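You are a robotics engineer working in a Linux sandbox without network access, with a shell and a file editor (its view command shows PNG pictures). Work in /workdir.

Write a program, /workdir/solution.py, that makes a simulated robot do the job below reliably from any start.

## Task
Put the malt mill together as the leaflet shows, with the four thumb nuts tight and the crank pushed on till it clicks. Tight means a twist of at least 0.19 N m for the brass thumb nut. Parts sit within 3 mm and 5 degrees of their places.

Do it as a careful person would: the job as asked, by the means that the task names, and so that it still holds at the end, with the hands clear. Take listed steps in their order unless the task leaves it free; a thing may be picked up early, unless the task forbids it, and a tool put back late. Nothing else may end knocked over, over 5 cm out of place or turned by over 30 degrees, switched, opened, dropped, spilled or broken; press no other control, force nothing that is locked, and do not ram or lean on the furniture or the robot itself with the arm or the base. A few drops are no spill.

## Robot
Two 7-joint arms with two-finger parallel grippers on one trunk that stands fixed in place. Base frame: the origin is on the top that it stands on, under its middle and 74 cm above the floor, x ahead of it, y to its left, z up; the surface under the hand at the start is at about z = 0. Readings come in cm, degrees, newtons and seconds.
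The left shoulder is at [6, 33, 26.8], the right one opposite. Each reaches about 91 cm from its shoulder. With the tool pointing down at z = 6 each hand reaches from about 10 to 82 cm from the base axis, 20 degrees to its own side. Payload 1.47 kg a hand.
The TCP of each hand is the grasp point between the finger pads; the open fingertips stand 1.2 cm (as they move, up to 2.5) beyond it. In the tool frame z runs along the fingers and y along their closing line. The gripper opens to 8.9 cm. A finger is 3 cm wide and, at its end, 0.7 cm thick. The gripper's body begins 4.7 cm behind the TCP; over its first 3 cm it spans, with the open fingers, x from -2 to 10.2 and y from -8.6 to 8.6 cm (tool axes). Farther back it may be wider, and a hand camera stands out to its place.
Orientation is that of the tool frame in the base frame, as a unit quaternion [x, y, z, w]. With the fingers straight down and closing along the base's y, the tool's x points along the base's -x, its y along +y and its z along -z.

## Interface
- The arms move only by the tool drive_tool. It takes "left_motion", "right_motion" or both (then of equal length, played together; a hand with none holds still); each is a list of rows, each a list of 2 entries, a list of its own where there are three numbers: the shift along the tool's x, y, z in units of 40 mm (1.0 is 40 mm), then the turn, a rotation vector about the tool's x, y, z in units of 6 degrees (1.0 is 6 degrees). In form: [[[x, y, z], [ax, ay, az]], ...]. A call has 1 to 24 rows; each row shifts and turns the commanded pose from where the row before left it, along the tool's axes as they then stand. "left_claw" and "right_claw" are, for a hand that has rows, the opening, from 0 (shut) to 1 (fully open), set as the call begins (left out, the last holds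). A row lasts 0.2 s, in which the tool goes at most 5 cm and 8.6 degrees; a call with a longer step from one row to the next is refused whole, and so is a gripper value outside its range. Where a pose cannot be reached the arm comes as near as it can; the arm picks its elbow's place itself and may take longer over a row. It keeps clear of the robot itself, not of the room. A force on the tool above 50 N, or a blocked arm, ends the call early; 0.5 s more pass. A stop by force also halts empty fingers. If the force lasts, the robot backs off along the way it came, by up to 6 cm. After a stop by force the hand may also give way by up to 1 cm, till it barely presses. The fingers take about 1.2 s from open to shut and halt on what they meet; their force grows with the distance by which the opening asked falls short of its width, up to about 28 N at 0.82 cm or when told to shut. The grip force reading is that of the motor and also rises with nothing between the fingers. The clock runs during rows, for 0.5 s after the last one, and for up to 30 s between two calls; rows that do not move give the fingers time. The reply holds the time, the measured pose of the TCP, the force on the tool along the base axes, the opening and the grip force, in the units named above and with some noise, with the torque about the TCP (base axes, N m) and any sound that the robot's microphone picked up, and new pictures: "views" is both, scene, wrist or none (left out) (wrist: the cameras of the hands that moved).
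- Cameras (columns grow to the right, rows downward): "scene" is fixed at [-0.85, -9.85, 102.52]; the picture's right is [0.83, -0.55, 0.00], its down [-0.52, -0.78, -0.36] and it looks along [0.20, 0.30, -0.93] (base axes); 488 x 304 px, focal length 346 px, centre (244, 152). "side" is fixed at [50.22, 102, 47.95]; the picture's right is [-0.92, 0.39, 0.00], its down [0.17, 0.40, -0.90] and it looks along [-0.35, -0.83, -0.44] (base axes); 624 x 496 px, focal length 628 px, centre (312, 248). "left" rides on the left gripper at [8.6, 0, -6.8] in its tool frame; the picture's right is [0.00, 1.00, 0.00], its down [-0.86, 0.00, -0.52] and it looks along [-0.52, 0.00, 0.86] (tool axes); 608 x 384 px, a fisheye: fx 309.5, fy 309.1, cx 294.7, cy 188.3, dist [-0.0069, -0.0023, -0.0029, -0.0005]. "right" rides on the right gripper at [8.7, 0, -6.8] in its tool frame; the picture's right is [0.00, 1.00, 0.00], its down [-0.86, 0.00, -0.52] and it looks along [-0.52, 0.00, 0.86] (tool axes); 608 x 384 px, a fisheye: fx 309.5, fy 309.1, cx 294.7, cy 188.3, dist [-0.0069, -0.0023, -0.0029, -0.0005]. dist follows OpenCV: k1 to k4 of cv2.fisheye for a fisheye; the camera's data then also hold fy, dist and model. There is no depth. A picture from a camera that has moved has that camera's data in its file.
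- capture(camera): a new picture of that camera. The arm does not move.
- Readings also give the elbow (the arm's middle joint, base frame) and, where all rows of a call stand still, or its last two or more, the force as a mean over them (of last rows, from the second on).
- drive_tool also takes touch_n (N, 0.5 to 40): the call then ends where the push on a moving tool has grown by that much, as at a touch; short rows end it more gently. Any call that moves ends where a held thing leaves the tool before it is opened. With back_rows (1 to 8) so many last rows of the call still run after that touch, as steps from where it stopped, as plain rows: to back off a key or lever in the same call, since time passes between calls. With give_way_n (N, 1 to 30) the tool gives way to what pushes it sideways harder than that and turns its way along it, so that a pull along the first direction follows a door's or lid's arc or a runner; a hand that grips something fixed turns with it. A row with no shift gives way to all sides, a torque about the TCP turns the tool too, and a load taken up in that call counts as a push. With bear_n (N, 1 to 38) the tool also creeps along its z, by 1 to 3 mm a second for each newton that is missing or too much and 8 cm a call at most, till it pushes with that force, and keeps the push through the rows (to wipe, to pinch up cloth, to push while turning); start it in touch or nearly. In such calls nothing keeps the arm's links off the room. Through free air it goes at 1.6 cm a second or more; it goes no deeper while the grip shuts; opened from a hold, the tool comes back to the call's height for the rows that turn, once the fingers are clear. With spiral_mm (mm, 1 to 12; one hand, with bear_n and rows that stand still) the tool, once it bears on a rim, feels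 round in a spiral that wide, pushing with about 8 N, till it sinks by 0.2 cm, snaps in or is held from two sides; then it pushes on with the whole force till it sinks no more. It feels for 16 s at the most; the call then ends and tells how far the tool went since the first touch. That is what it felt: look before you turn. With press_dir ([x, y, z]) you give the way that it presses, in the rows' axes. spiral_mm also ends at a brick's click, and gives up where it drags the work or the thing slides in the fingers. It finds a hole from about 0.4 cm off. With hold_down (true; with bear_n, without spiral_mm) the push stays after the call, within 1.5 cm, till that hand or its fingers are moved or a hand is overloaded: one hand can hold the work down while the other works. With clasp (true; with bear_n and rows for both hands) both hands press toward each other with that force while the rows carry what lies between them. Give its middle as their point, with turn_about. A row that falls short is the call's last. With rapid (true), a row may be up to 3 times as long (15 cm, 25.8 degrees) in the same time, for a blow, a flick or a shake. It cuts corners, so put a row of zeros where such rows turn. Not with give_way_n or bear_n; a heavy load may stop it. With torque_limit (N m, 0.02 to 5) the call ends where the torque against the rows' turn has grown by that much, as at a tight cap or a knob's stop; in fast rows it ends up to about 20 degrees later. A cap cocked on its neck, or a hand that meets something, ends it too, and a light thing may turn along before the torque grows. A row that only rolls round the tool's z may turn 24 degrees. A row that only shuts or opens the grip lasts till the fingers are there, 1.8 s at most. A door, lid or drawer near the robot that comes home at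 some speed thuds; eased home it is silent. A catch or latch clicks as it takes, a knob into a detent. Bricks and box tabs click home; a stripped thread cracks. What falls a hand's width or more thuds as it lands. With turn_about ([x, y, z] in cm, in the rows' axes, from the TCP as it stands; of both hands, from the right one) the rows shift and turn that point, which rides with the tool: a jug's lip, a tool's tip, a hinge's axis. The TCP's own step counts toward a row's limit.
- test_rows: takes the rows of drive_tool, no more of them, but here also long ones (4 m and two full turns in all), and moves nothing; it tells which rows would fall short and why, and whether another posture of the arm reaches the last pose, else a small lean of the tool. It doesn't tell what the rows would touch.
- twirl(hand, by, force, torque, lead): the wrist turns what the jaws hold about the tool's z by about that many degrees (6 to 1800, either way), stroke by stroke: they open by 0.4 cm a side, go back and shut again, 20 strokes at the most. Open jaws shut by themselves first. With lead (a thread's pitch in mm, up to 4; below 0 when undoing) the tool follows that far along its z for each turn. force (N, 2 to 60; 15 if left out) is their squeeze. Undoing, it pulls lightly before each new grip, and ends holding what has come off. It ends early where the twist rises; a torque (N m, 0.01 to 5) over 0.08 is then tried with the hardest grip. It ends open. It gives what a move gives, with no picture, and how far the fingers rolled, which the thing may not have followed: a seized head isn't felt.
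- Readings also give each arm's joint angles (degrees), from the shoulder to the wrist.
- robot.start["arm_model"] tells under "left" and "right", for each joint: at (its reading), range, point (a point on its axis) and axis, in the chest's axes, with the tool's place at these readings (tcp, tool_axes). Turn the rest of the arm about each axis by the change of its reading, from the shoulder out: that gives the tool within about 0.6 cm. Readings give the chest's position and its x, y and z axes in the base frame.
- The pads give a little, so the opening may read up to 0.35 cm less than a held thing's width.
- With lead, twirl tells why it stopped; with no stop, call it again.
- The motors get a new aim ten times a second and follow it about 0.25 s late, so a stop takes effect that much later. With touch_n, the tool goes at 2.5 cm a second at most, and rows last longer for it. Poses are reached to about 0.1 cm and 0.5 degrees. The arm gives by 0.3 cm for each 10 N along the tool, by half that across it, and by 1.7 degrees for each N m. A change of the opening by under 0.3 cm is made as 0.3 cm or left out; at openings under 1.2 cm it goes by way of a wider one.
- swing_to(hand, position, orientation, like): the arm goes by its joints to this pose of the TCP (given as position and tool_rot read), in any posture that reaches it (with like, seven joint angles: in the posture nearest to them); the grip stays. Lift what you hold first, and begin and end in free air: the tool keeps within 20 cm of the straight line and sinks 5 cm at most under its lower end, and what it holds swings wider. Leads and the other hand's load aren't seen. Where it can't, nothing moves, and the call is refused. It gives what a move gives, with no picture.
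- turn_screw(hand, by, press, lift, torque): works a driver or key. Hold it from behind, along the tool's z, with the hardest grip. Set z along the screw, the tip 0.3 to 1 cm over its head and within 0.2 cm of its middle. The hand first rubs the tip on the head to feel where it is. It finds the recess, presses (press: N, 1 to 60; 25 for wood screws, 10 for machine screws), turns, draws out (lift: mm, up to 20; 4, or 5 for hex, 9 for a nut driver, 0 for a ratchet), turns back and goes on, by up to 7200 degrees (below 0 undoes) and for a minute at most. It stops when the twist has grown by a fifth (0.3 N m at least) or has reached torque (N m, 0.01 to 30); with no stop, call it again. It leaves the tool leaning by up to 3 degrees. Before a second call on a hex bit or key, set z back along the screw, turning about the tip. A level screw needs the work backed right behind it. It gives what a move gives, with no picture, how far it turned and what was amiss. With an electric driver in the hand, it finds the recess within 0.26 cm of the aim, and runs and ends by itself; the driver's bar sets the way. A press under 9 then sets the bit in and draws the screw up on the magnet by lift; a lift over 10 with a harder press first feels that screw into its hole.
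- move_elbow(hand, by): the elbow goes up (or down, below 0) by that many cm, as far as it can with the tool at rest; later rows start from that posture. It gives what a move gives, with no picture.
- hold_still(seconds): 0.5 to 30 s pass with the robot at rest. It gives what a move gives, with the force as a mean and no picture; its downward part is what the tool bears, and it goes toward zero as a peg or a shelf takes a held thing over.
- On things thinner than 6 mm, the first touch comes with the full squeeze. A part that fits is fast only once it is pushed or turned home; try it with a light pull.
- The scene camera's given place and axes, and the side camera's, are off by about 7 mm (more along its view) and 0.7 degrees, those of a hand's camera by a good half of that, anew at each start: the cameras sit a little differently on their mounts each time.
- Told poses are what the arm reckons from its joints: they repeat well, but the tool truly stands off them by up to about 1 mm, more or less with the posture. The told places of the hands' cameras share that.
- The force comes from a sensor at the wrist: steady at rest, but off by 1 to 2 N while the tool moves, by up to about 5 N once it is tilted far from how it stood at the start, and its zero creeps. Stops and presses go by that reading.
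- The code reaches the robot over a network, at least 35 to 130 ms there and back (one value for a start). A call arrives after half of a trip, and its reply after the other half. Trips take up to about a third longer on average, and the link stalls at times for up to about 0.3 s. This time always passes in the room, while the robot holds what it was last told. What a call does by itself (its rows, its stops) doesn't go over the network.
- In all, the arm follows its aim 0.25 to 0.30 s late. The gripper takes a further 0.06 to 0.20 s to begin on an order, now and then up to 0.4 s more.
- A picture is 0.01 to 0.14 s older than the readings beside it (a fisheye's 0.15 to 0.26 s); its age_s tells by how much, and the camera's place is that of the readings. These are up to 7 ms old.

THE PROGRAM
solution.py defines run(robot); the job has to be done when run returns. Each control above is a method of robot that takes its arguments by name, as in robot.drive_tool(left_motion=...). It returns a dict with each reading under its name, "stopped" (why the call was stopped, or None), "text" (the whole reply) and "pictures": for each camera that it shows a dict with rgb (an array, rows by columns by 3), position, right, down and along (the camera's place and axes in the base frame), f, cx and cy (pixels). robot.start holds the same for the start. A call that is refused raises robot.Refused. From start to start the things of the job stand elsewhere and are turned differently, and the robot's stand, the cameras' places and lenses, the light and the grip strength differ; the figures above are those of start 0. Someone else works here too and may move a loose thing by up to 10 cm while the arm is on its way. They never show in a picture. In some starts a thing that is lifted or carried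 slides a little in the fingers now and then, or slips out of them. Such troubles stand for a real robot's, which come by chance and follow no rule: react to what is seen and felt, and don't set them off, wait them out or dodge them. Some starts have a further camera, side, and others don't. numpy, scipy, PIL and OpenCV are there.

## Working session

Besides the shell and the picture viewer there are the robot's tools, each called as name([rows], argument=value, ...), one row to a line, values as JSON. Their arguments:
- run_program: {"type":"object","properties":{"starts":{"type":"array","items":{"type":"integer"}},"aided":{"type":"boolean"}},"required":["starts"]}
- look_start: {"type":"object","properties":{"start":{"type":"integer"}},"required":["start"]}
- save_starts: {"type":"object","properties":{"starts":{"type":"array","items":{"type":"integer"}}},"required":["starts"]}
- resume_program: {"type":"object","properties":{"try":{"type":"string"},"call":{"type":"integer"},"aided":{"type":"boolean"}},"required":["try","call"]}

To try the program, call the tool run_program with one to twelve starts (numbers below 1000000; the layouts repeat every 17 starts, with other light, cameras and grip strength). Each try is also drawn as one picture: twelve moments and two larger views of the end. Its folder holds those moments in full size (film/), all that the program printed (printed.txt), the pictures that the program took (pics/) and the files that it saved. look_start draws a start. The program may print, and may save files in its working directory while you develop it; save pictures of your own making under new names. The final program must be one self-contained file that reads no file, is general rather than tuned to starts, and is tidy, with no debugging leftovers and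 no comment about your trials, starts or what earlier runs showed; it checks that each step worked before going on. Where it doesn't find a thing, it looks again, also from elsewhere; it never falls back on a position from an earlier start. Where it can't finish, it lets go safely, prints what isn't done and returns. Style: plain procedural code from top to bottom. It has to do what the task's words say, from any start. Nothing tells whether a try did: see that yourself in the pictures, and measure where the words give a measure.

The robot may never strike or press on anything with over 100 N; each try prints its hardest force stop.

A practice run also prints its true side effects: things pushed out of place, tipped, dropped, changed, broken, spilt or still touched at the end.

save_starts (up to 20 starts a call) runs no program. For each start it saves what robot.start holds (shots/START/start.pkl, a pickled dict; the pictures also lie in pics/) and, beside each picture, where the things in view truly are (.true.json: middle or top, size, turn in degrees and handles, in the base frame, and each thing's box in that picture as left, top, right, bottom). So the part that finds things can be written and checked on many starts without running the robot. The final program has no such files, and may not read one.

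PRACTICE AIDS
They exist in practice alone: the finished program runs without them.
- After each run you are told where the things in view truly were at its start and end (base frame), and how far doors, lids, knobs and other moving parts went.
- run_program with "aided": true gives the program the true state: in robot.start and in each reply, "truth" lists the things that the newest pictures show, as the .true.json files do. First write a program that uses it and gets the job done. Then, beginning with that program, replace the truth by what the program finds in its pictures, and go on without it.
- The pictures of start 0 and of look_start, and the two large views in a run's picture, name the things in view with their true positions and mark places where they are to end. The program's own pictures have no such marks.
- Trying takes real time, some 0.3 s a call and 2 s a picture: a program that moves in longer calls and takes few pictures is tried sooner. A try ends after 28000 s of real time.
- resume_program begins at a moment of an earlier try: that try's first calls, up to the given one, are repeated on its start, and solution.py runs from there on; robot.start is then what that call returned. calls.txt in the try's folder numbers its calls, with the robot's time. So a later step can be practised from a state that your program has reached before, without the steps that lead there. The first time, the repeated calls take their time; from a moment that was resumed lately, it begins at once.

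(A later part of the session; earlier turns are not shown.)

```bash
cd /workdir && cat src/e_sight.py src/f_find.py
```

```text
# ---------------------------------------------------------------- fitting the parts to pictures

MOUNT = shift(8.65, 0, -6.8) @ turn(1, -31.1) @ turn(2, 90)
BINS = 8


def new_view(picture, hand, T, gap):
    """A wrist picture with the tool pose and finger gap at which it was taken."""
    image = cv2.GaussianBlur(np.sqrt(picture['rgb'].astype(np.float32) + 8), (0, 0), 0.6)
    slope = norm(image[:, 2:] - image[:, :-2]) / 2
    return {'picture': picture, 'image': image, 'grain': float(np.percentile(slope, 30)) + 0.005, 'hand': hand, 'tool': T, 'gap': gap}


def look(job, hand):
    reply = drive(job, hand, [np.zeros(6)], views='wrist')
    return new_view(reply['pictures'][hand], hand, tool(job, hand), gap_of(job, hand))


def camera_of(job, view):
    return view['tool'] @ job['mount'][view['hand']]


def project(job, view, points):
    """Pixel positions of points in the base frame."""
    lens, seen = view['picture'], carry(inv(camera_of(job, view)), points)
    radius = np.hypot(seen[..., 0], seen[..., 1]) + 1e-9
    angle = np.arctan2(radius, seen[..., 2])
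    bent = np.where(angle < 1.25, angle * np.polyval([*lens['dist'][::-1], 1], angle ** 2), 9) / radius
    return np.stack([lens['cx'] + lens['f'] * bent * seen[..., 0], lens['cy'] + lens['fy'] * bent * seen[..., 1]], -1)


def in_picture(view, pixels, margin=4):
    rows, columns = view['image'].shape[:2]
    return (abs(pixels - (columns / 2, rows / 2)) < (columns / 2 - margin, rows / 2 - margin)).all(-1)


def sample(image, pixels):
    return cv2.remap(image, pixels.astype(np.float32), None, cv2.INTER_LINEAR, borderMode=cv2.BORDER_REPLICATE)


def finger_solids(gap):
    g, tip = gap / 2, fingertip(gap)
    profiles = [[(0, 0.1), (0.85, 0.1), (0.85, -1.2), (0, -1.2)], [(0, -0.9), (1.4, -0.9), (1.4, -4.2), (0, -4.2)],
                [(-0.3, -3.9), (1.7, -3.9), (4.8, -6.9), (4.8, -12), (-0.9, -12)]]
    return np.array([hull([(x, s * (g + y), tip + z) for x in both(1.6) for y, z in profile]) for profile in profiles for s in SIDES])


def place_in(view, part):
    """Where a part is when a picture is taken."""
    if part.get('on'):
        return place_in(view, part['on']) @ part['seat']
    return view['tool'] @ part['in hand'] if part.get('hand') == view['hand'] else part['pose']


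def screens(job, view):
    """All that can stand between a camera and what it looks at."""
    columns = [rod((6, y, 0), (6, y, 32), 4.9) for y in (-33, 33)]
    return np.concatenate([moved(view['tool'], finger_solids(view['gap'])), columns, ROOM[3:]]
                          + [moved(place_in(view, part), SHAPES[part['kind']]['solids']) for part in job['parts']
                             if part.get('hand') in (None, view['hand']) and not part.get('lost')])


def outline(job, view, part, solids):
    """The visible edge points of a part and of what is mounted on it, their pixels and their normals in the picture."""
    members = [part] + [other for other in job['parts'] if other.get('on') is part]
    edges = np.concatenate([moved_edges(place_in(view, member), SHAPES[member['kind']]['edges']) for member in members])
    eye = camera_of(job, view)[:3, 3]
    across = np.cross(edges[:, 3:6], unit(edges[:, :3] - eye))
    points = edges[:, :3] + edges[:, 6:] * unit(across)
    pixels = project(job, view, points)
    keep = in_picture(view, pixels) & (norm(across) > 0.3)
    keep[keep] = ~hidden(solids, eye, points[keep])
    tangent = unit(project(job, view, points[keep] + 0.01 * edges[keep, 3:6]) - pixels[keep])
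    return points[keep], pixels[keep], tangent[:, ::-1] * (1, -1)


def edges_near(view, pixels, normals, reach):
    """Along each normal, the offsets of the picture's edges and how clear each is (0 to 1)."""
    steps = np.arange(-reach - 2, reach + 3.0)
    line_of = pixels[:, None] + steps[:, None] * normals[:, None]
    tangent = (normals[:, ::-1] * (-1, 1))[:, None]
    before, middle, after = [sample(view['image'], line_of + k * tangent) for k in (-1.3, 0, 1.3)]
    profile = (before + middle + after) / 3
    slope = norm(profile[:, 2:] - profile[:, :-2]) / 2
    aslant = norm(after - before)[:, 2:-2] / 2.6
    left, peak, right = slope[:, :-2], slope[:, 1:-1], slope[:, 2:]
    strongest = cv2.dilate(slope, np.ones((1, 7), np.uint8))[:, 1:-1]
    real = (peak > left) & (peak >= right) & (peak > 0.35 * strongest) & (peak > 1.3 * aslant)
    offsets = steps[2:-2] + np.where(real, 0.5 * (right - left) / np.maximum(2 * peak - left - right, 1e-6), 0)
    return offsets, real * peak ** 2 / (peak ** 2 + (3 * view['grain']) ** 2)


def lever(T, points, pull):
    """How far points move along the given pulls for each component of a twist of the pose T."""
    local = pull @ T[:3, :3]
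    return np.c_[local, np.radians(np.cross(carry(inv(T), points), local))]


def pivot_of(part):
    """The frame in which a part's pose is unsure: its own, or the finger pads' while it is held."""
    return inv(part['in hand']) @ shift(z=1.7) if part.get('hand') else np.eye(4)


def refine(job, views, loose, mount_spread=None, blurs=(3.0, 1.8, 1.1, 0.8)):
    """Fit poses to the pictures. loose lists (part, spread), the spread being how unsure each component of its twist is."""
    unknowns = [(part, 'in hand' if part.get('hand') else 'pose', pivot_of(part), spread) for part, spread in loose]
    if mount_spread is not None:
        unknowns += [(job['mount'], hand, np.eye(4), mount_spread) for hand in HANDS]
    priors = [holder[key] for holder, key, _, _ in unknowns]
    stiffness = np.concatenate([unknown[3] for unknown in unknowns]).astype(float) ** -2
    strain = np.zeros(len(stiffness))
    for blur in blurs:
        found = []
        for view in views:
            solids = screens(job, view)
            for k, (part, _) in enumerate(loose):
                points, pixels, normals = outline(job, view, part, solids)
                if len(points) < 8:
                    continue
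                pull = ((project(job, view, points[:, None] + 0.01 * np.eye(3)) - pixels[:, None]) * normals[:, None]).sum(-1) / 0.01
                J = np.zeros((len(points), len(unknowns), 6))
                J[:, k] = lever(place_in(view, part) @ unknowns[k][2], points, pull)
                if mount_spread is not None:
                    J[:, len(loose) + HANDS.index(view['hand'])] = -lever(camera_of(job, view), points, pull)
                found.append((J.reshape(len(points), -1), *edges_near(view, pixels, normals, int(2.5 * blur) + 2)))
        if not found:
            return
        J, offsets, clear = [np.concatenate(column) for column in zip(*found)]
        step = np.zeros(len(strain))
        for _ in range(5):
            likely = clear * np.exp(-0.5 * ((offsets - (J @ step)[:, None]) / blur) ** 2)
            total = likely.sum(1) + 1e-9
            weighted = J.T * total / (total + 0.3) / (1.5 * blur) ** 2
            step = np.linalg.solve(weighted @ J + np.diag(stiffness), weighted @ ((likely * offsets).sum(1) / total) - stiffness * strain)
        strain += step
        for (holder, key, pivot, _), prior, change in zip(unknowns, priors, strain.reshape(-1, 6)):
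            holder[key] = prior @ pivot @ twist(change) @ inv(pivot)


def match(job, view, part, blur=1.0):
    """How well a part's visible edges agree with a picture (0 to 1), and how many were tried."""
    _, pixels, normals = outline(job, view, part, screens(job, view))
    if len(pixels) < 8:
        return 0.0, 0
    offsets, clear = edges_near(view, pixels, normals, int(3 * blur) + 1)
    return (clear * np.exp(-0.5 * (offsets / blur) ** 2)).max(1).mean(), len(pixels)


def edge_maps(image, grain):
    """For each of BINS directions of the normal, measured from the first axis, how clear an edge each pixel is."""
    down, across = np.gradient(image, axis=(0, 1))
    dd, da, aa = (down * down).sum(-1), (down * across).sum(-1), (across * across).sum(-1)
    angles = np.arange(BINS) * np.pi / BINS
    slopes = [np.sqrt(np.maximum(dd * c * c + 2 * da * c * s + aa * s * s, 0)) for c, s in zip(np.cos(angles), np.sin(angles))]
    return [(np.maximum(slopes[k] - slopes[k - BINS // 2], 0) / (slopes[k] + 4 * grain)).astype(np.float32) for k in range(BINS)]


def combinations(*ranges):
    return np.stack(np.meshgrid(*ranges), -1).reshape(-1, len(ranges)).astype(float)


def search(job, view, part, spread, twists):
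    """Fit a part to a picture from where it is thought to be and from the likeliest of many twists; gives the match."""
    key, pivot = 'in hand' if part.get('hand') else 'pose', pivot_of(part)
    prior, origin = part[key], place_in(view, part) @ pivot
    points, _, normals = outline(job, view, part, screens(job, view))
    starts = [np.zeros(6)]
    if len(points) >= 8:
        maps = np.array([cv2.GaussianBlur(cv2.dilate(layer, np.ones((3, 3))), (0, 0), 1.5) for layer in edge_maps(view['image'], view['grain'])])
        bins = np.round(np.arctan2(*normals.T) * BINS / np.pi).astype(int) % BINS
        scores = []
        for some in np.array_split(twists, len(twists) // 1000 + 1):
            turned = carry(inv(origin), points) @ Rotation.from_rotvec(-some[:, 3:], degrees=True).as_matrix()
            pixels = project(job, view, carry(origin, turned + some[:, None, :3])).round().astype(int)
            inside = in_picture(view, pixels)
            scores.append((maps[bins, pixels[..., 1] * inside, pixels[..., 0] * inside] * inside).mean(1))
        scores = np.concatenate(scores)
        for _ in range(4):
            starts.append(twists[scores.argmax()])
            scores[norm((twists - starts[-1]) / (0.35, 0.35, 0.35, 7, 7, 7)) < 1] = 0
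    fits = []
    for start in starts:
        part[key] = prior @ pivot @ twist(start) @ inv(pivot)
        refine(job, [view], [(part, spread)])
        score, count = match(job, view, part)
        fits.append(((score - 0.3 - 0.03 * start.any()) * count, score, part[key]))
    _, score, part[key] = max(fits, key=lambda fit: fit[0])
    return score


# ---------------------------------------------------------------- finding the parts
# Pictures are mapped onto a level grid at the height of a part's top. There the part is a flat
# pattern of edges and colours, which is tried at every place and yaw.

CELL = 0.25
TABLE = np.array([[-12.0, -34.0], [66.0, 72.0]])


def spots(xs, ys, colour):
    return [(x, y, colour) for x in xs for y in ys]


def pattern(height, period, edges, colours):
    """The top height, the yaw after which the pattern repeats, and its edges and coloured spots."""
    return {'height': height, 'period': period, 'edges': np.concatenate(edges), 'colours': colours}


def flat(*corners):
    return np.concatenate([line((*a, 0), (*b, 0), step=0.7) for a, b in zip(corners, corners[1:])])


BEAM_OUTLINE = [rectangle(both(0.8), both(6.2), 0, 0.7)] + [ring((0, s * STUD_Y, 0), 2, 0.36, 4) for s in SIDES]
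BEAM_SPOTS = ((-0.3, 0.3), (-5.7, -3.9, -2.7, 0, 2.7, 3.9, 5.7))
PATTERNS = {
    'leaflet': pattern(0, 360, [flat((0, -21), (0, 21))] + [flat((0, 21 * s), (1.5, 21 * s)) for s in SIDES],
                       spots([1], range(-20, 21, 2), 'paper') + spots([-1], range(-20, 21, 2), 'mat')
                       + spots([0.3, 0.6, 0.9], (-23, -22, 22, 23), 'mat')),
    'frame': pattern(PLATE_TOP, 180, [rectangle(both(0.8, s * PLATE_X), both(6.2), 0, 0.7) for s in SIDES],
                     spots((-6, 6), range(-4, 5), 'grey') + spots((-3, 0, 3), (-2, 0, 2), 'wood')),
    'cradle': pattern(2.3, 180, [rectangle(both(0.5, s * 5.9), both(6), 0, 0.7) for s in SIDES],
                      spots((-5.9, 5.9), (-5, -2, -1, 0, 1, 2, 5), 'wood') + spots((-3, 0, 3), [0], 'wood') + spots((-8, 8), (-1, 1), 'mat')),
    'drive': pattern(2.2, 360, [rectangle(both(5), both(1.5), 0, 0.7), rectangle((-8.8, -5), both(0.5), 0, 0.7),
                                rectangle((5, SHAFT_END), both(0.5), 0, 0.5)],
                     spots((-8, -3, 3, 9.3, 9.6, 9.9, 10.2, 10.5, 10.8), [0], 'grey')),
    'idler': pattern(2.2, 180, [rectangle(both(5), both(1.5), 0, 0.7)] + [rectangle(both(1.9, 6.9 * s), both(0.5), 0, 0.7) for s in SIDES],
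                     spots((-8, -3, 0, 3, 8), [0], 'grey') + spots((-10.2, 10.2), [0], 'mat')),
    'hopper': pattern(10, 180, [rectangle(both(8.4), both(6.3), 0, 0.7)], spots((-6, -3, 0, 3, 6), (-4.5, 4.5), 'grey')),
    'crank': pattern(1.3, 360, [rectangle((0, 2.4), both(1.2), 0, 0.5), flat((1.6, 1.2), (1.6, 8.4)), flat((2.3, 1.2), (2.3, 6.2)),
                                rectangle((2.3, 9.2), both(1.2, CRANK_THROW), 0, 0.7)],
                     spots((3, 4.4, 5.8, 7.2, 8.6), (6.9, 7.9), 'red') + spots((0.6, 1.8), (-0.5, 0.5), 'dark') + spots([2], (2, 3.5, 5), 'dark')),
    'block': pattern(2.2, 180, BEAM_OUTLINE, spots(*BEAM_SPOTS, 'brass')),
    'bar': pattern(1.6, 180, BEAM_OUTLINE, spots(*BEAM_SPOTS, 'dark')),
    'nut': pattern(1.7, 1, [ring((0, 0, 0), 2, 1.27, 20), ring((0, 0, 0), 2, 0.31, 4)],
                   spots((-0.6, 0.6), (-0.6, 0.6), 'brass') + spots((-0.85, 0.85), [0], 'brass') + spots((-2, 2), (-2, 2), 'mat')),
}


def ramp(value, low, high):
    return np.clip((value - low) / (high - low), 0, 1)


def grid(area, height, cell):
    xs, ys = [np.arange(low + cell / 2, high, cell) for low, high in area.T]
    return np.stack([*np.meshgrid(xs, ys, indexing='ij'), np.full((len(xs), len(ys)), height)], -1)


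def tints(image):
    """Logarithmic warmth, redness and brightness of the square roots of RGB values."""
    red, green, blue = np.moveaxis(2 * np.log(image), -1, 0)
    return np.stack([red - blue, red - green, green], -1)


def mat_tints(job, view):
    """The tints of the mat: the commonest bluish colour on the table."""
    pixels = project(job, view, grid(np.array([[0, -34], [50, 58]]), 0, 1.0))
    seen = tints(sample(view['image'], pixels)[in_picture(view, pixels)])
    seen = seen[seen[:, 2] > np.percentile(seen[:, 2], 20)]
    return np.median(seen[seen[:, 0] <= np.percentile(seen[:, 0], 45)], 0)


def colours_of(job, view, image):
    warm, red, bright = np.moveaxis(tints(image) - mat_tints(job, view), -1, 0)
    plain = 1 - ramp(red, 0.65, 0.9)
    return {'mat': (1 - ramp(warm, 0.1, 0.22)) * ramp(bright, -1.1, -0.7), 'red': ramp(red, 0.6, 0.9),
            'brass': np.maximum(ramp(warm, 0.6, 0.95), ramp(warm, 0.2, 0.35) * ramp(bright, 0.45, 0.7)) * plain,
            'wood': ramp(warm, 0.45, 0.65) * plain, 'dark': ramp(-bright, 0.25, 0.6) * (1 - ramp(warm, 0.55, 0.75)),
            'grey': ramp(warm, 0.08, 0.18) * (1 - ramp(warm, 0.45, 0.6)), 'paper': ramp(warm, 0.15, 0.28) * ramp(bright, 0, 0.2)}


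def level_maps(job, views, area, height):
    """Edge and colour maps of a level, averaged over the pictures in which each cell is in sight."""
    points, sums, count = grid(area, height, CELL), {}, 0
    coarse = points[2::4, 2::4]
    for view in views:
        pixels = project(job, view, points)
        eye = camera_of(job, view)[:3, 3]
        clear = ~hidden(screens(job, view), eye, coarse.reshape(-1, 3) - (0, 0, 0.2)).reshape(coarse.shape[:2])
        weight = in_picture(view, pixels) * cv2.resize(clear.astype(np.float32), points.shape[1::-1])
        weight = (weight * ((eye[2] - height) / norm(points - eye)) ** 3).astype(np.float32)
        image = sample(view['image'], pixels)
        for name, layer in [*enumerate(edge_maps(image, view['grain'])), *colours_of(job, view, image).items()]:
            sums[name] = sums.get(name, 0) + weight * layer
        count = count + weight
    return {name: (layer / (count + 0.05)).astype(np.float32) for name, layer in sums.items()}


def candidates(job, views, kind, area, count):
    """The poses on the mat at which a kind of part fits the pictures best."""
    plan = PATTERNS[kind]
    pad = int(norm(plan['edges'][:, :2]).max() / CELL) + 12
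    maps = level_maps(job, views, area + np.array([[-1], [1]]) * pad * CELL, plan['height'])
    rows, columns = np.array(maps[0].shape) - 2 * pad

    def mean_of(points, names):
        cells = np.round(points / CELL).astype(int) + pad
        return sum(maps[name][r:r + rows, c:c + columns] for (r, c), name in zip(cells, names)) / len(names)

    yaws = np.arange(-12, 12.1, 1) if kind == 'leaflet' else np.arange(0, plan['period'], 3)
    best, best_yaw = np.zeros((rows, columns)), np.zeros((rows, columns))
    for yaw in yaws:
        R = rot(2, yaw)[:2, :2]
        normals = np.degrees(np.arctan2(plan['edges'][:, 4], plan['edges'][:, 3])) + yaw + 90
        edges = mean_of(plan['edges'][:, :2] @ R.T, np.round(normals * BINS / 180).astype(int) % BINS)
        colours = mean_of(np.array([spot[:2] for spot in plan['colours']]) @ R.T, [spot[2] for spot in plan['colours']])
        score = edges * (colours + 0.1)
        best_yaw[score > best] = yaw
        best = np.maximum(best, score)
    found = []
    for _ in range(count):
        r, c = np.unravel_index(best.argmax(), best.shape)
        found.append((best[r, c], shift(*(area[0] + (np.array([r, c]) + 0.5) * CELL), plan['height'] if kind in ROLLERS else SHAPES[kind]['rest']) @ turn(2, best_yaw[r, c])))
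        best[max(r - 7, 0):r + 8, max(c - 7, 0):c + 8] = 0
    return found


LYING = (0.5, 0.5, 0.04, 0.15, 0.15, 3)


def belief(job, views, part):
    """How well a part matches the pictures that show it, the near ones counting most."""
    scores, counts = np.array([match(job, view, part) for view in views]).T
    weights = counts / np.array([norm(camera_of(job, view)[:3, 3] - place_in(view, part)[:3, 3]) for view in views]) ** 2
    return scores @ weights / (weights.sum() + 1e-9)


def overlaps(job, part):
    """Whether a part would lie inside something else."""
    inner = SHAPES[part['kind']]['balls'][:, :3]
    if not len(inner):
        return False
    others = [solids_of(other) for other in job['parts'] if other is not part and not other.get('lost') and not other.get('hand')]
    return distance_to(np.concatenate([ROOM[3:]] + others), carry(part['pose'], inner)).min() < 0


def find(job, views, kind, area=TABLE):
    """Look for the lost parts of a kind in these pictures."""
    missing = [part for part in job['parts'] if part['kind'] == kind and part.get('lost')]
    rated, trial = [], missing[0]
    last_seen = trial['pose']
    found = candidates(job, views, kind, area, 3 + 4 * len(missing))
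    for score, T in found:
        trial['pose'] = T
        if score < max(0.2, 0.5 * found[0][0]) or overlaps(job, trial):
            continue
        trial['lost'] = False
        refine(job, views, [(trial, (0.5, 0.5, 0.5, 1, 1, 3) if kind in ROLLERS else LYING)], blurs=(2.5, 1.5, 1.0))
        rated.append((score, belief(job, views, trial), trial['pose']))
        trial['lost'] = True
    trial['pose'] = last_seen
    for score, fit, T in sorted(rated, key=lambda rating: -rating[0] * rating[1]):
        if missing and fit > (0.3 if kind in FIXTURES else 0.5) and not overlaps(job, {'kind': kind, 'pose': T}):
            missing.pop(0).update(pose=T, lost=False)


def label_side(job, views, frame):
    """Which long face of the base bears the red label: below zero for -y, above for +y, zero if no picture tells."""
    xs = np.repeat(np.arange(-7.75, 8, 0.5), 4)
    vote = 0
    for view, side in itertools.product(views, SIDES):
        points = carry(frame['pose'], np.c_[xs, np.full(len(xs), 7.55 * side), np.resize((0.5, 0.8, 1.1, 1.4), len(xs))])
        eye, pixels = camera_of(job, view)[:3, 3], project(job, view, points)
        seen = in_picture(view, pixels) & ~hidden(screens(job, view), eye, points)
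        middle, flanks = seen & (abs(xs) < 3.6), seen & (abs(xs) > 4.8)
        sight = eye - points.mean(0)
        pixels_per_cm = side * unit(sight) @ frame['pose'][:3, 1] * view['picture']['f'] / norm(sight)
        if middle.sum() > 30 and flanks.sum() > 15 and pixels_per_cm > 0.8 and match(job, view, frame)[0] > 0.5:
            redness = tints(sample(view['image'], pixels[None]))[0] @ (-1, 2, 0)
            vote += side * pixels_per_cm * np.sign(np.median(redness[middle]) - np.median(redness[flanks]) - 0.09)
    return vote


def mat_end(job, views):
    """The y at which the mat ends and the neighbouring work place begins."""
    area = np.array([[0.0, 52], [56, 72]])
    share = np.percentile(level_maps(job, views, area, 0)['mat'], 75, axis=0)
    return area[0, 1] + CELL * (share > 0.5).sum()


# ---------------------------------------------------------------- looking around

OVERVIEW = {'right': [((30, -10, 0), (180, 135, 225)), ((12, 8, 0), (90, 45, 135)), ((42, 8, 0), (0, -45, 45))],
            'left': [((32, 30, 0), (180, 225, 135)), ((38, 48, 0), (270, 315, 0)), ((14, 50, 0), (270, 225, 315))]}
SEARCH_SPOTS = combinations((10, 26, 42), np.arange(-24, 57, 16))
SHOVES = combinations(np.arange(-11, 11.1, 0.5), np.arange(-11, 11.1, 0.5), [0], [0], [0], np.arange(-40, 41, 4))

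# Where things may stand before they have been seen.
UNSEEN = np.array([box((-5, 99), (-28, 199), (0, 16)),
                   hull([(x, y, z) for x, z in ((42, 0), (55, 28), (70, 28), (70, 0)) for y in (-15, 56)])])


def pictures_of(job, hand, aims, distances, tilts=(20, 5)):
    """Pictures from above of those (target, yaws) aims that an arm can reach; the first distance and tilt are preferred."""
    park(job, OTHER[hand])
    views = []
    for target, yaws in aims:
        choices = [(shift(*target) @ turn(2, yaw) @ turn(1, tilt) @ DOWN @ shift(*-carry(MOUNT, (0, -0.15 * distance, distance))),
                    0.3 * abs(tilt - tilts[0]) + abs(distance - distances[0])) for yaw in yaws for tilt in tilts for distance in distances]
        try:
            go_to_any(job, hand, choices)
        except Stuck:
            continue
        views.append(look(job, hand))
    return views


def pictures_of_frame(job, hand, tilts):
    """Pictures of the frame from both of its long sides."""
    T = job['frame']['pose']
    aims = [(carry(T, (0, 4 * side, 6)), yaw_of(T) - 90 * side + np.array([0, -30, 30])) for side in SIDES]
    return pictures_of(job, hand, aims, (27, 33), tilts)


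def lost_parts(job):
    return [part for part in job['parts'] if part.get('lost') and part['kind'] not in FIXTURES]


def seek(job):
    """Look for lost parts: twice where the first was last seen, then outwards over the whole mat."""
    if not lost_parts(job):
        return
    last, frame = lost_parts(job)[0]['pose'][:2, 3], job['frame']
    for k, spot in enumerate([last, last, *sorted(SEARCH_SPOTS, key=lambda spot: norm(spot - last))]):
        views = []
        for hand in sorted(HANDS, key=lambda hand: abs(norm(SHOULDER[hand][:2] - spot) - 35)):
            views = views or pictures_of(job, hand, [((*spot, 0), np.arange(0, 180, 45) + 180 * k)], (34, 42))
        if views and frame.get('lost'):
            before, frame['lost'] = frame['pose'], False
            if search(job, views[0], frame, LYING, SHOVES) < 0.55:
                frame.update(pose=before, lost=True)
        for kind in dict.fromkeys(part['kind'] for part in lost_parts(job) if views and part is not frame):
            find(job, views, kind, spot + np.array([[-16], [16]]))
        if not lost_parts(job):
            return


def survey(job):
    """Find all parts and the frame's label side, and learn how the hand cameras sit on their mounts."""
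    frame = job['frame']
    views = pictures_of(job, 'right', OVERVIEW['right'], [44]) + pictures_of(job, 'left', OVERVIEW['left'], [44])
    if not views:
        raise Stuck('the arms cannot look at the mat')
    job['mount'] = {hand: MOUNT for hand in HANDS}
    frame.update(pose=candidates(job, views, 'frame', TABLE, 1)[0][1], lost=False)
    views += pictures_of_frame(job, 'left', (0, 10)) + pictures_of_frame(job, 'right', (0, 10))
    refine(job, views, [(frame, LYING)], (0.3, 0.3, 0.3, 0.4, 0.4, 0.4), blurs=(5, 4, 3, 2, 1.2))
    if belief(job, views, frame) < 0.5:
        frame['lost'] = True
        raise Stuck('the frame is not clearly seen')
    for kind in dict.fromkeys(part['kind'] for part in job['parts'] if part.get('lost')):
        find(job, views, kind)
    found = [part for part in job['parts'] if not part.get('lost')]
    refine(job, views, [(part, LYING) for part in found if part['kind'] not in FIXTURES], (0.2, 0.2, 0.2, 0.3, 0.3, 0.3), blurs=(1.5, 1, 0.8))
    vote = label_side(job, views, frame)
    for hand in HANDS:
        vote = vote or label_side(job, pictures_of_frame(job, hand, (-15, -5)), frame)
    if not vote:
        raise Stuck("the frame's label is not seen")
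    frame['pose'] = frame['pose'] @ turn(2, 180 * (vote > 0))
    job['mat end'] = mat_end(job, views)
    leaflet_found = any(part['kind'] == 'leaflet' for part in found)
    job['room'] = np.array([*ROOM, box((-99, 99), (job['mat end'] + 3, 199), (0, 10.5)), *UNSEEN[1 + leaflet_found:]])
    seek(job)
```

```bash
cd /workdir && cat src/g_handle.py
```

```text
# ---------------------------------------------------------------- taking and carrying

WIDTH = {'frame': 1.6, 'block': 1.6, 'bar': 1.6, 'idler': 3.0, 'drive': 3.0, 'nut': 2.6, 'hopper': 0.3, 'crank': 2.4}
OPENING, HOVER = 1.1, 7.0
FAIR_MATCH = 0.4
HALF_TURNS = [turn(2, 0), turn(2, 180)]
ALL_TURNS = [turn(2, yaw) for yaw in range(0, 360, 30)]


def grip(kind, point, yaw, pitch=0):
    """The tool pose, in a part's frame, that has the middle of the fingertips at this point."""
    return shift(*point) @ turn(2, yaw) @ DOWN @ turn(1, pitch) @ shift(z=-fingertip(WIDTH[kind]))


def lookalikes(kind):
    """The turns after which a lying part looks the same, each with a penalty."""
    if kind in ROLLERS:
        return [(S @ turn(0, lean), abs(lean) / 2) for S in HALF_TURNS[:1 + (kind == 'idler')] for lean in (0, -14, 14)]
    return [(S, 0) for S in {'nut': ALL_TURNS, 'crank': HALF_TURNS[:1], 'frame': HALF_TURNS[:1]}.get(kind, HALF_TURNS)]


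def grips_of(kind, upright=False):
    """The (grip, penalty) choices for a part. Small parts in tight places are taken aslant or off the middle."""
    slants = [(pitch, 0.45 + 1.4 * abs(np.sin(np.radians(pitch)))) for pitch in (0, -15, 15, -30, 30, -45, 45)]
    if kind == 'nut':
        return [(grip(kind, (0, 0, min(z, 1.0)), 0, pitch), abs(pitch) / 4) for pitch, z in slants[:1 if upright else 5]]
    if kind in ('block', 'bar'):
        return [(grip(kind, (0, y, z), 90, pitch), abs(pitch) / 3 + 3 * abs(y))
                for pitch, z in slants[:7 if kind == 'block' else 5] for y in (0, -2.5, 2.5, -4.5, 4.5)[:3 if upright else 5]]
    if kind == 'crank':
        return [(grip(kind, (6.5, CRANK_THROW, -0.55), yaw, pitch), 0) for yaw, pitch in ((180, -15), (0, 25))]
    points, yaws = {'frame': ([(PLATE_X * side, 0, PLATE_TOP - 3.6) for side in SIDES], (90, 270)),
                    'idler': ([(0, 0, -0.9)], [0]), 'drive': ([(0, 0, -0.7)], (0, 180)),
                    'hopper': ([(0, 6.3, 8.55)], (0, 180))}[kind]
    return [(grip(kind, point, yaw), 0) for point in points for yaw in yaws]


def plan_move(job, part, grips, ways, limit=60, direct=False):
    """The best hand, grip and way to take a part and bring it to a place, or None.

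    A way lists the part's poses from free air to its place. The arm swings to its beginning, or glides there if direct."""
    kind, solids = part['kind'], obstacles(job, [part])
    fingers, best, arrivals = gripper_balls(WIDTH[kind] + OPENING), {'cost': limit}, {}
    choices = [(penalty + extra, k, hold, part['pose'] @ S) for k, (hold, penalty) in enumerate(grips) for S, extra in lookalikes(kind)]
    for penalty, k, hold, lying in sorted(choices, key=lambda choice: choice[0]):
        approach = [lying @ hold @ shift(z=-back) for back in np.linspace(HOVER, 0, 5)]
        room = tool_room(solids, approach, fingers)
        penalty += 10 * max(1 - room, 0)
        for hand in HANDS if room > 0.2 and penalty < best['cost'] else ():
            if any(hand == used and (np.array(apart(T, approach[-1])) < (1.5, 10)).all() for used, T in part.get('failed grips', ())):
                continue
            parked = PARK[OTHER[hand]]
            posture, cost = best_posture(job, hand, [approach[0], approach[-1]], fingers, parked)
            for way in ways(lying) if penalty + cost < best['cost'] else ():
                poses = [T @ hold for T in way]
                if direct:
                    posture, cost = best_posture(job, hand, [approach[0], approach[-1]] + poses, fingers, parked)
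                    goal, effort = None, 0 if tool_room(solids, poses, fingers) > 0.2 else np.inf
                else:
                    key = (hand, np.round(poses[-1], 2).tobytes())
                    if key not in arrivals:
                        free = tool_room(solids, poses[:1], fingers) > 0.5 and tool_room(solids, poses, fingers) > 0.05
                        arrivals[key] = best_posture(job, hand, poses, fingers, parked) if free else (None, np.inf)
                    goal, effort = arrivals[key]
                if penalty + cost + effort < best['cost']:
                    best = {'cost': penalty + cost + effort, 'hand': hand, 'grip': hold, 'lying': lying, 'from': posture, 'way': way, 'to': goal}
    return best if 'hand' in best else None


def level(part, T):
    """The pose in which a part rests on the mat below T."""
    return shift(*T[:2, 3], SHAPES[part['kind']]['rest']) @ turn(2, yaw_of(T))


def is_gripped(job, hand, part):
    width = WIDTH[part['kind']]
    return abs(gap_of(job, hand) - width) < min(0.45, 0.6 * width)


def reach_for(job, part, plan):
    """Bring the open fingers round a part, guided by two pictures from above."""
    hand, kind, views = plan['hand'], part['kind'], []
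    set_gap(job, hand, WIDTH[kind] + OPENING)
    travel(job, hand, plan['from'])
    part['pose'] = plan['lying']
    for back in (2.5, 0):
        views.append(look(job, hand))
        refine(job, views, [(part, LYING)])
        if match(job, views[-1], part)[0] < FAIR_MATCH:
            part['lost'] = True
            raise Stuck(f'the {kind} is not where it was')
        T = part['pose'] @ plan['grip']
        if (back and not can_reach(job, hand, T)) or not glide(job, hand, T @ shift(z=-back), step=0.5, touch_n=6):
            raise Stuck(f'the fingers cannot get round the {kind}')


def take(job, part, plan):
    """Grip a part and make sure that it is between the fingers; a grip that cannot be reached is not planned again."""
    hand = plan['hand']
    park(job, OTHER[hand])
    try:
        reach_for(job, part, plan)
    except Stuck:
        if not part.get('lost'):
            part.setdefault('failed grips', []).append((hand, plan['lying'] @ plan['grip']))
        raise
    set_gap(job, hand, 0)
    if not is_gripped(job, hand, part):
        raise Stuck(f"the {part['kind']} is not between the fingers")
    part.update({'hand': hand, 'in hand': inv(plan['grip']), 'taken from': plan['from']})


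def bring(job, part, T, **options):
    """Glide a held part to a pose; tells whether it got there."""
    arrived = glide(job, part['hand'], T @ inv(part['in hand']), **options)
    if not is_gripped(job, part['hand'], part):
        raise Stuck(f"the {part['kind']} has slipped out of the fingers")
    return arrived


def held_pose(job, part):
    return tool(job, part['hand']) @ part['in hand']


def lift_and_carry(job, part, posture):
    bring(job, part, shift(z=6) @ held_pose(job, part))
    travel(job, part['hand'], posture)


def let_go(job, part):
    """Open the fingers and draw them back."""
    hand = part['hand']
    part.update(pose=held_pose(job, part), hand=None)
    set_gap(job, hand, WIDTH[part['kind']] + OPENING)
    glide(job, hand, tool(job, hand) @ shift(z=-HOVER))


def set_down(job, part, T):
    """Lower a held part to where it is to lie, and let go."""
    bring(job, part, T, step=0.4, touch_n=15)
    let_go(job, part)
    part['pose'] = T


# ---------------------------------------------------------------- making room

TALL = ('frame', 'hopper', 'leaflet')


def footprint(kind):
    """Points on the outline of a part, seen from above."""
    edges = SHAPES[kind]['edges']
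    corners = np.concatenate([edges[:, :2] + edges[:, 6:] * d for d in ((1, 0), (0, 1))])
    corners = corners[ConvexHull(corners).vertices]
    return np.concatenate([np.linspace(a, b, int(norm(b - a)) + 2) for a, b in zip(corners, np.roll(corners, 1, 0))]) @ np.eye(2, 3)


def spacing(kind, poses, other_kind, other_pose):
    """The gap, seen from above, between a part at each of the poses and another part."""
    sides = ConvexHull(footprint(other_kind)[:, :2]).equations
    relative = inv(other_pose) @ poses
    points = np.concatenate([footprint(kind) * share for share in (1, 0.7, 0.4, 0.1)])
    seen = np.einsum('nij,pj->npi', relative[:, :2, :3], points) + relative[:, None, :2, 3]
    return (seen @ sides[:, :2].T + sides[:, 2]).max(-1).min(-1)


def places(xs, ys, yaws, z=0.0):
    return np.array([shift(x, y, z) @ turn(2, yaw) for x in xs for y in ys for yaw in yaws])


def lying_parts(job, but):
    return [part for part in job['parts'] if part is not but and not (part.get('hand') or part.get('on') or part.get('lost'))]


def free_places(job, part):
    """Poses on the mat, nearest first, where a part is easy to take and out of the way of everything else."""
    kind, here = part['kind'], part['pose']
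    poses = places(np.arange(16, 47, 1.5), np.arange(-34, job['mat end'] - 3, 1.5), yaw_of(here) + np.array([0, -45, 45, 90]), SHAPES[kind]['rest'])
    centres = poses[:, :2, 3]
    good = norm(centres - SHOULDER['left'][:2]) > 23
    good &= norm(centres - SHOULDER['right'][:2]) > 27
    good &= (poses[:, 1, :3] @ footprint(kind).T).max(1) + centres[:, 1] < job['mat end'] + (2 if kind == 'hopper' else -3)
    others = [(other['kind'], other['pose']) for other in lying_parts(job, part)] + [('frame', job['work place'])]
    others += [('hopper', job['work place'] @ shift(15, -SEAT_Y))] * (kind == 'hopper')
    for other_kind, T in others:
        good[good] = spacing(kind, poses[good], other_kind, T) > (6 if kind in TALL or other_kind in TALL else 3.5)
    effort = norm(centres - here[:2, 3]) + 0.03 * abs(wrap(np.degrees(np.arctan2(poses[:, 1, 0], poses[:, 0, 0])) - yaw_of(here)))
    chosen = []
    for T in poses[good][np.argsort(effort[good])]:
        if len(chosen) < 6 and all(sum(apart(T, U)) > 6 for U in chosen):
            chosen.append(T)
    return chosen


def low_way(job, part, lying, goal):
    """The lowest level way on which a part can be carried to a place, turning on its second half."""
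    solids, balls = obstacles(job, [part]), SHAPES[part['kind']]['balls']
    change = untwist(goal @ inv(part['pose']))[5]
    for rise in (1.2, 3, 5):
        way = [pose(lying[:3, 3] + (goal - part['pose'])[:3, 3] * min(2 * share, 1) + (0, 0, rise), rot(2, change * max(1.5 * share - 0.5, 0)) @ lying[:3, :3])
               for share in np.linspace(0, 1, 13)]
        if tool_room(solids, way, balls) > 0.6:
            return [way + [shift(z=-rise) @ way[-1]]]
    return []


def plan_relocation(job, part, goals, limit=60):
    """A plan to set a part down at one of the goals, carried low if it can be."""
    grips = grips_of(part['kind'])
    for goal in goals:
        plan = plan_move(job, part, grips, lambda lying: low_way(job, part, lying, goal), limit, direct=True)
        if not plan and part['kind'] != 'frame':
            plan = plan_move(job, part, grips, lambda lying: [[shift(z=z) @ goal @ inv(part['pose']) @ lying for z in (6, 0)]], limit)
        if plan:
            return plan
    return None


def relocate(job, part, plan):
    take(job, part, plan)
    if plan['to'] is not None:
        lift_and_carry(job, part, plan['to'])
    for T in plan['way'][:-1]:
        if not bring(job, part, T):
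            raise Stuck(f"the {part['kind']} was stopped on its way")
    set_down(job, part, plan['way'][-1])
    view = look(job, plan['hand'])
    refine(job, [view], [(part, LYING)], blurs=(6, 4, 3, 1.8, 1.1))
    if match(job, view, part)[0] < FAIR_MATCH:
        part['lost'] = True
        raise Stuck(f"the {part['kind']} is not where it was set down")


def choose_work_place(job):
    """Where the mill is easy to build: in reach of both arms, crank side free, with the fewest parts in the way."""
    frame = job['frame']
    poses = np.concatenate([places(np.arange(25, 34), np.arange(9, 23), range(-66, -33, 8)), [frame['pose']]])
    yaws = np.degrees(np.arctan2(poses[:, 1, 0], poses[:, 0, 0]))
    off = np.c_[poses[:, :2, 3] - (28.5, 15), (yaws + 52) / 3]
    cost = norm(off) + np.where(abs(off).max(1) < 7, 0, 999)
    cost[-1] -= 10
    for stud in itertools.product(both(PLATE_X), both(STUD_Y), [0], [1]):
        cost += 10 * np.maximum(20 - norm((poses @ stud)[:, :2] - SHOULDER['left'][:2]), 0)
    for part in lying_parts(job, frame):
        gap = spacing('frame', poses, part['kind'], part['pose'])
        if part['kind'] in FIXTURES + ROLLERS:
            cost += 30 * np.maximum((7 if part['kind'] == 'leaflet' else 3) - gap, 0)
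        else:
            cost += 15 * (gap < 1.2) + 2 * np.clip(3.5 - gap, 0, 2.3)
    return poses[cost.argmin()]


def clear_away(job, part, depth=2):
    """Move a part to a free place or, if it cannot be taken, first one of its neighbours."""
    plan = plan_relocation(job, part, free_places(job, part))
    if plan:
        return relocate(job, part, plan)
    movable = [other for other in lying_parts(job, part) if other['kind'] not in FIXTURES + ROLLERS + ('frame',)]
    gaps = [spacing(part['kind'], part['pose'][None], other['kind'], other['pose'])[0] - 3.5 * (other['kind'] in TALL) for other in movable]
    if not depth or min(gaps, default=9) > 3:
        raise Stuck(f"the {part['kind']} cannot be taken where it lies")
    clear_away(job, movable[np.argmin(gaps)], depth - 1)


def plan_fitting(job, kind, ways):
    """A part of this kind and a plan to bring it along one of the ways; what hinders that is moved first."""
    for _ in range(4):
        loose = [part for part in lying_parts(job, None) if part['kind'] == kind]
        if not loose:
            raise Stuck(f'no {kind} is in sight')
        plans = [(part, plan_move(job, part, grips_of(kind, upright=True), lambda lying: ways, 80)) for part in loose]
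        if any(plan for _, plan in plans):
            return min([choice for choice in plans if choice[1]], key=lambda choice: choice[1]['cost'])
        clear_away(job, loose[0])
    raise Stuck(f'no {kind} can be brought to the mill')


def set_up_frame(job):
    """Stand the frame on the work place, with its label towards the robot."""
    frame = job['frame']
    job['work place'] = goal = choose_work_place(job)
    for _ in range(6):
        in_the_way = [part for part in lying_parts(job, frame) if spacing('frame', goal[None], part['kind'], part['pose'])[0] < 1.2]
        if apart(frame['pose'], goal)[0] < 1.5 and apart(frame['pose'], goal)[1] < 8:
            return
        if in_the_way:
            clear_away(job, in_the_way[0])
        else:
            plan = plan_relocation(job, frame, [goal], 99)
            if not plan:
                raise Stuck('the frame cannot be moved')
            relocate(job, frame, plan)
    raise Stuck('the work place cannot be cleared')
```

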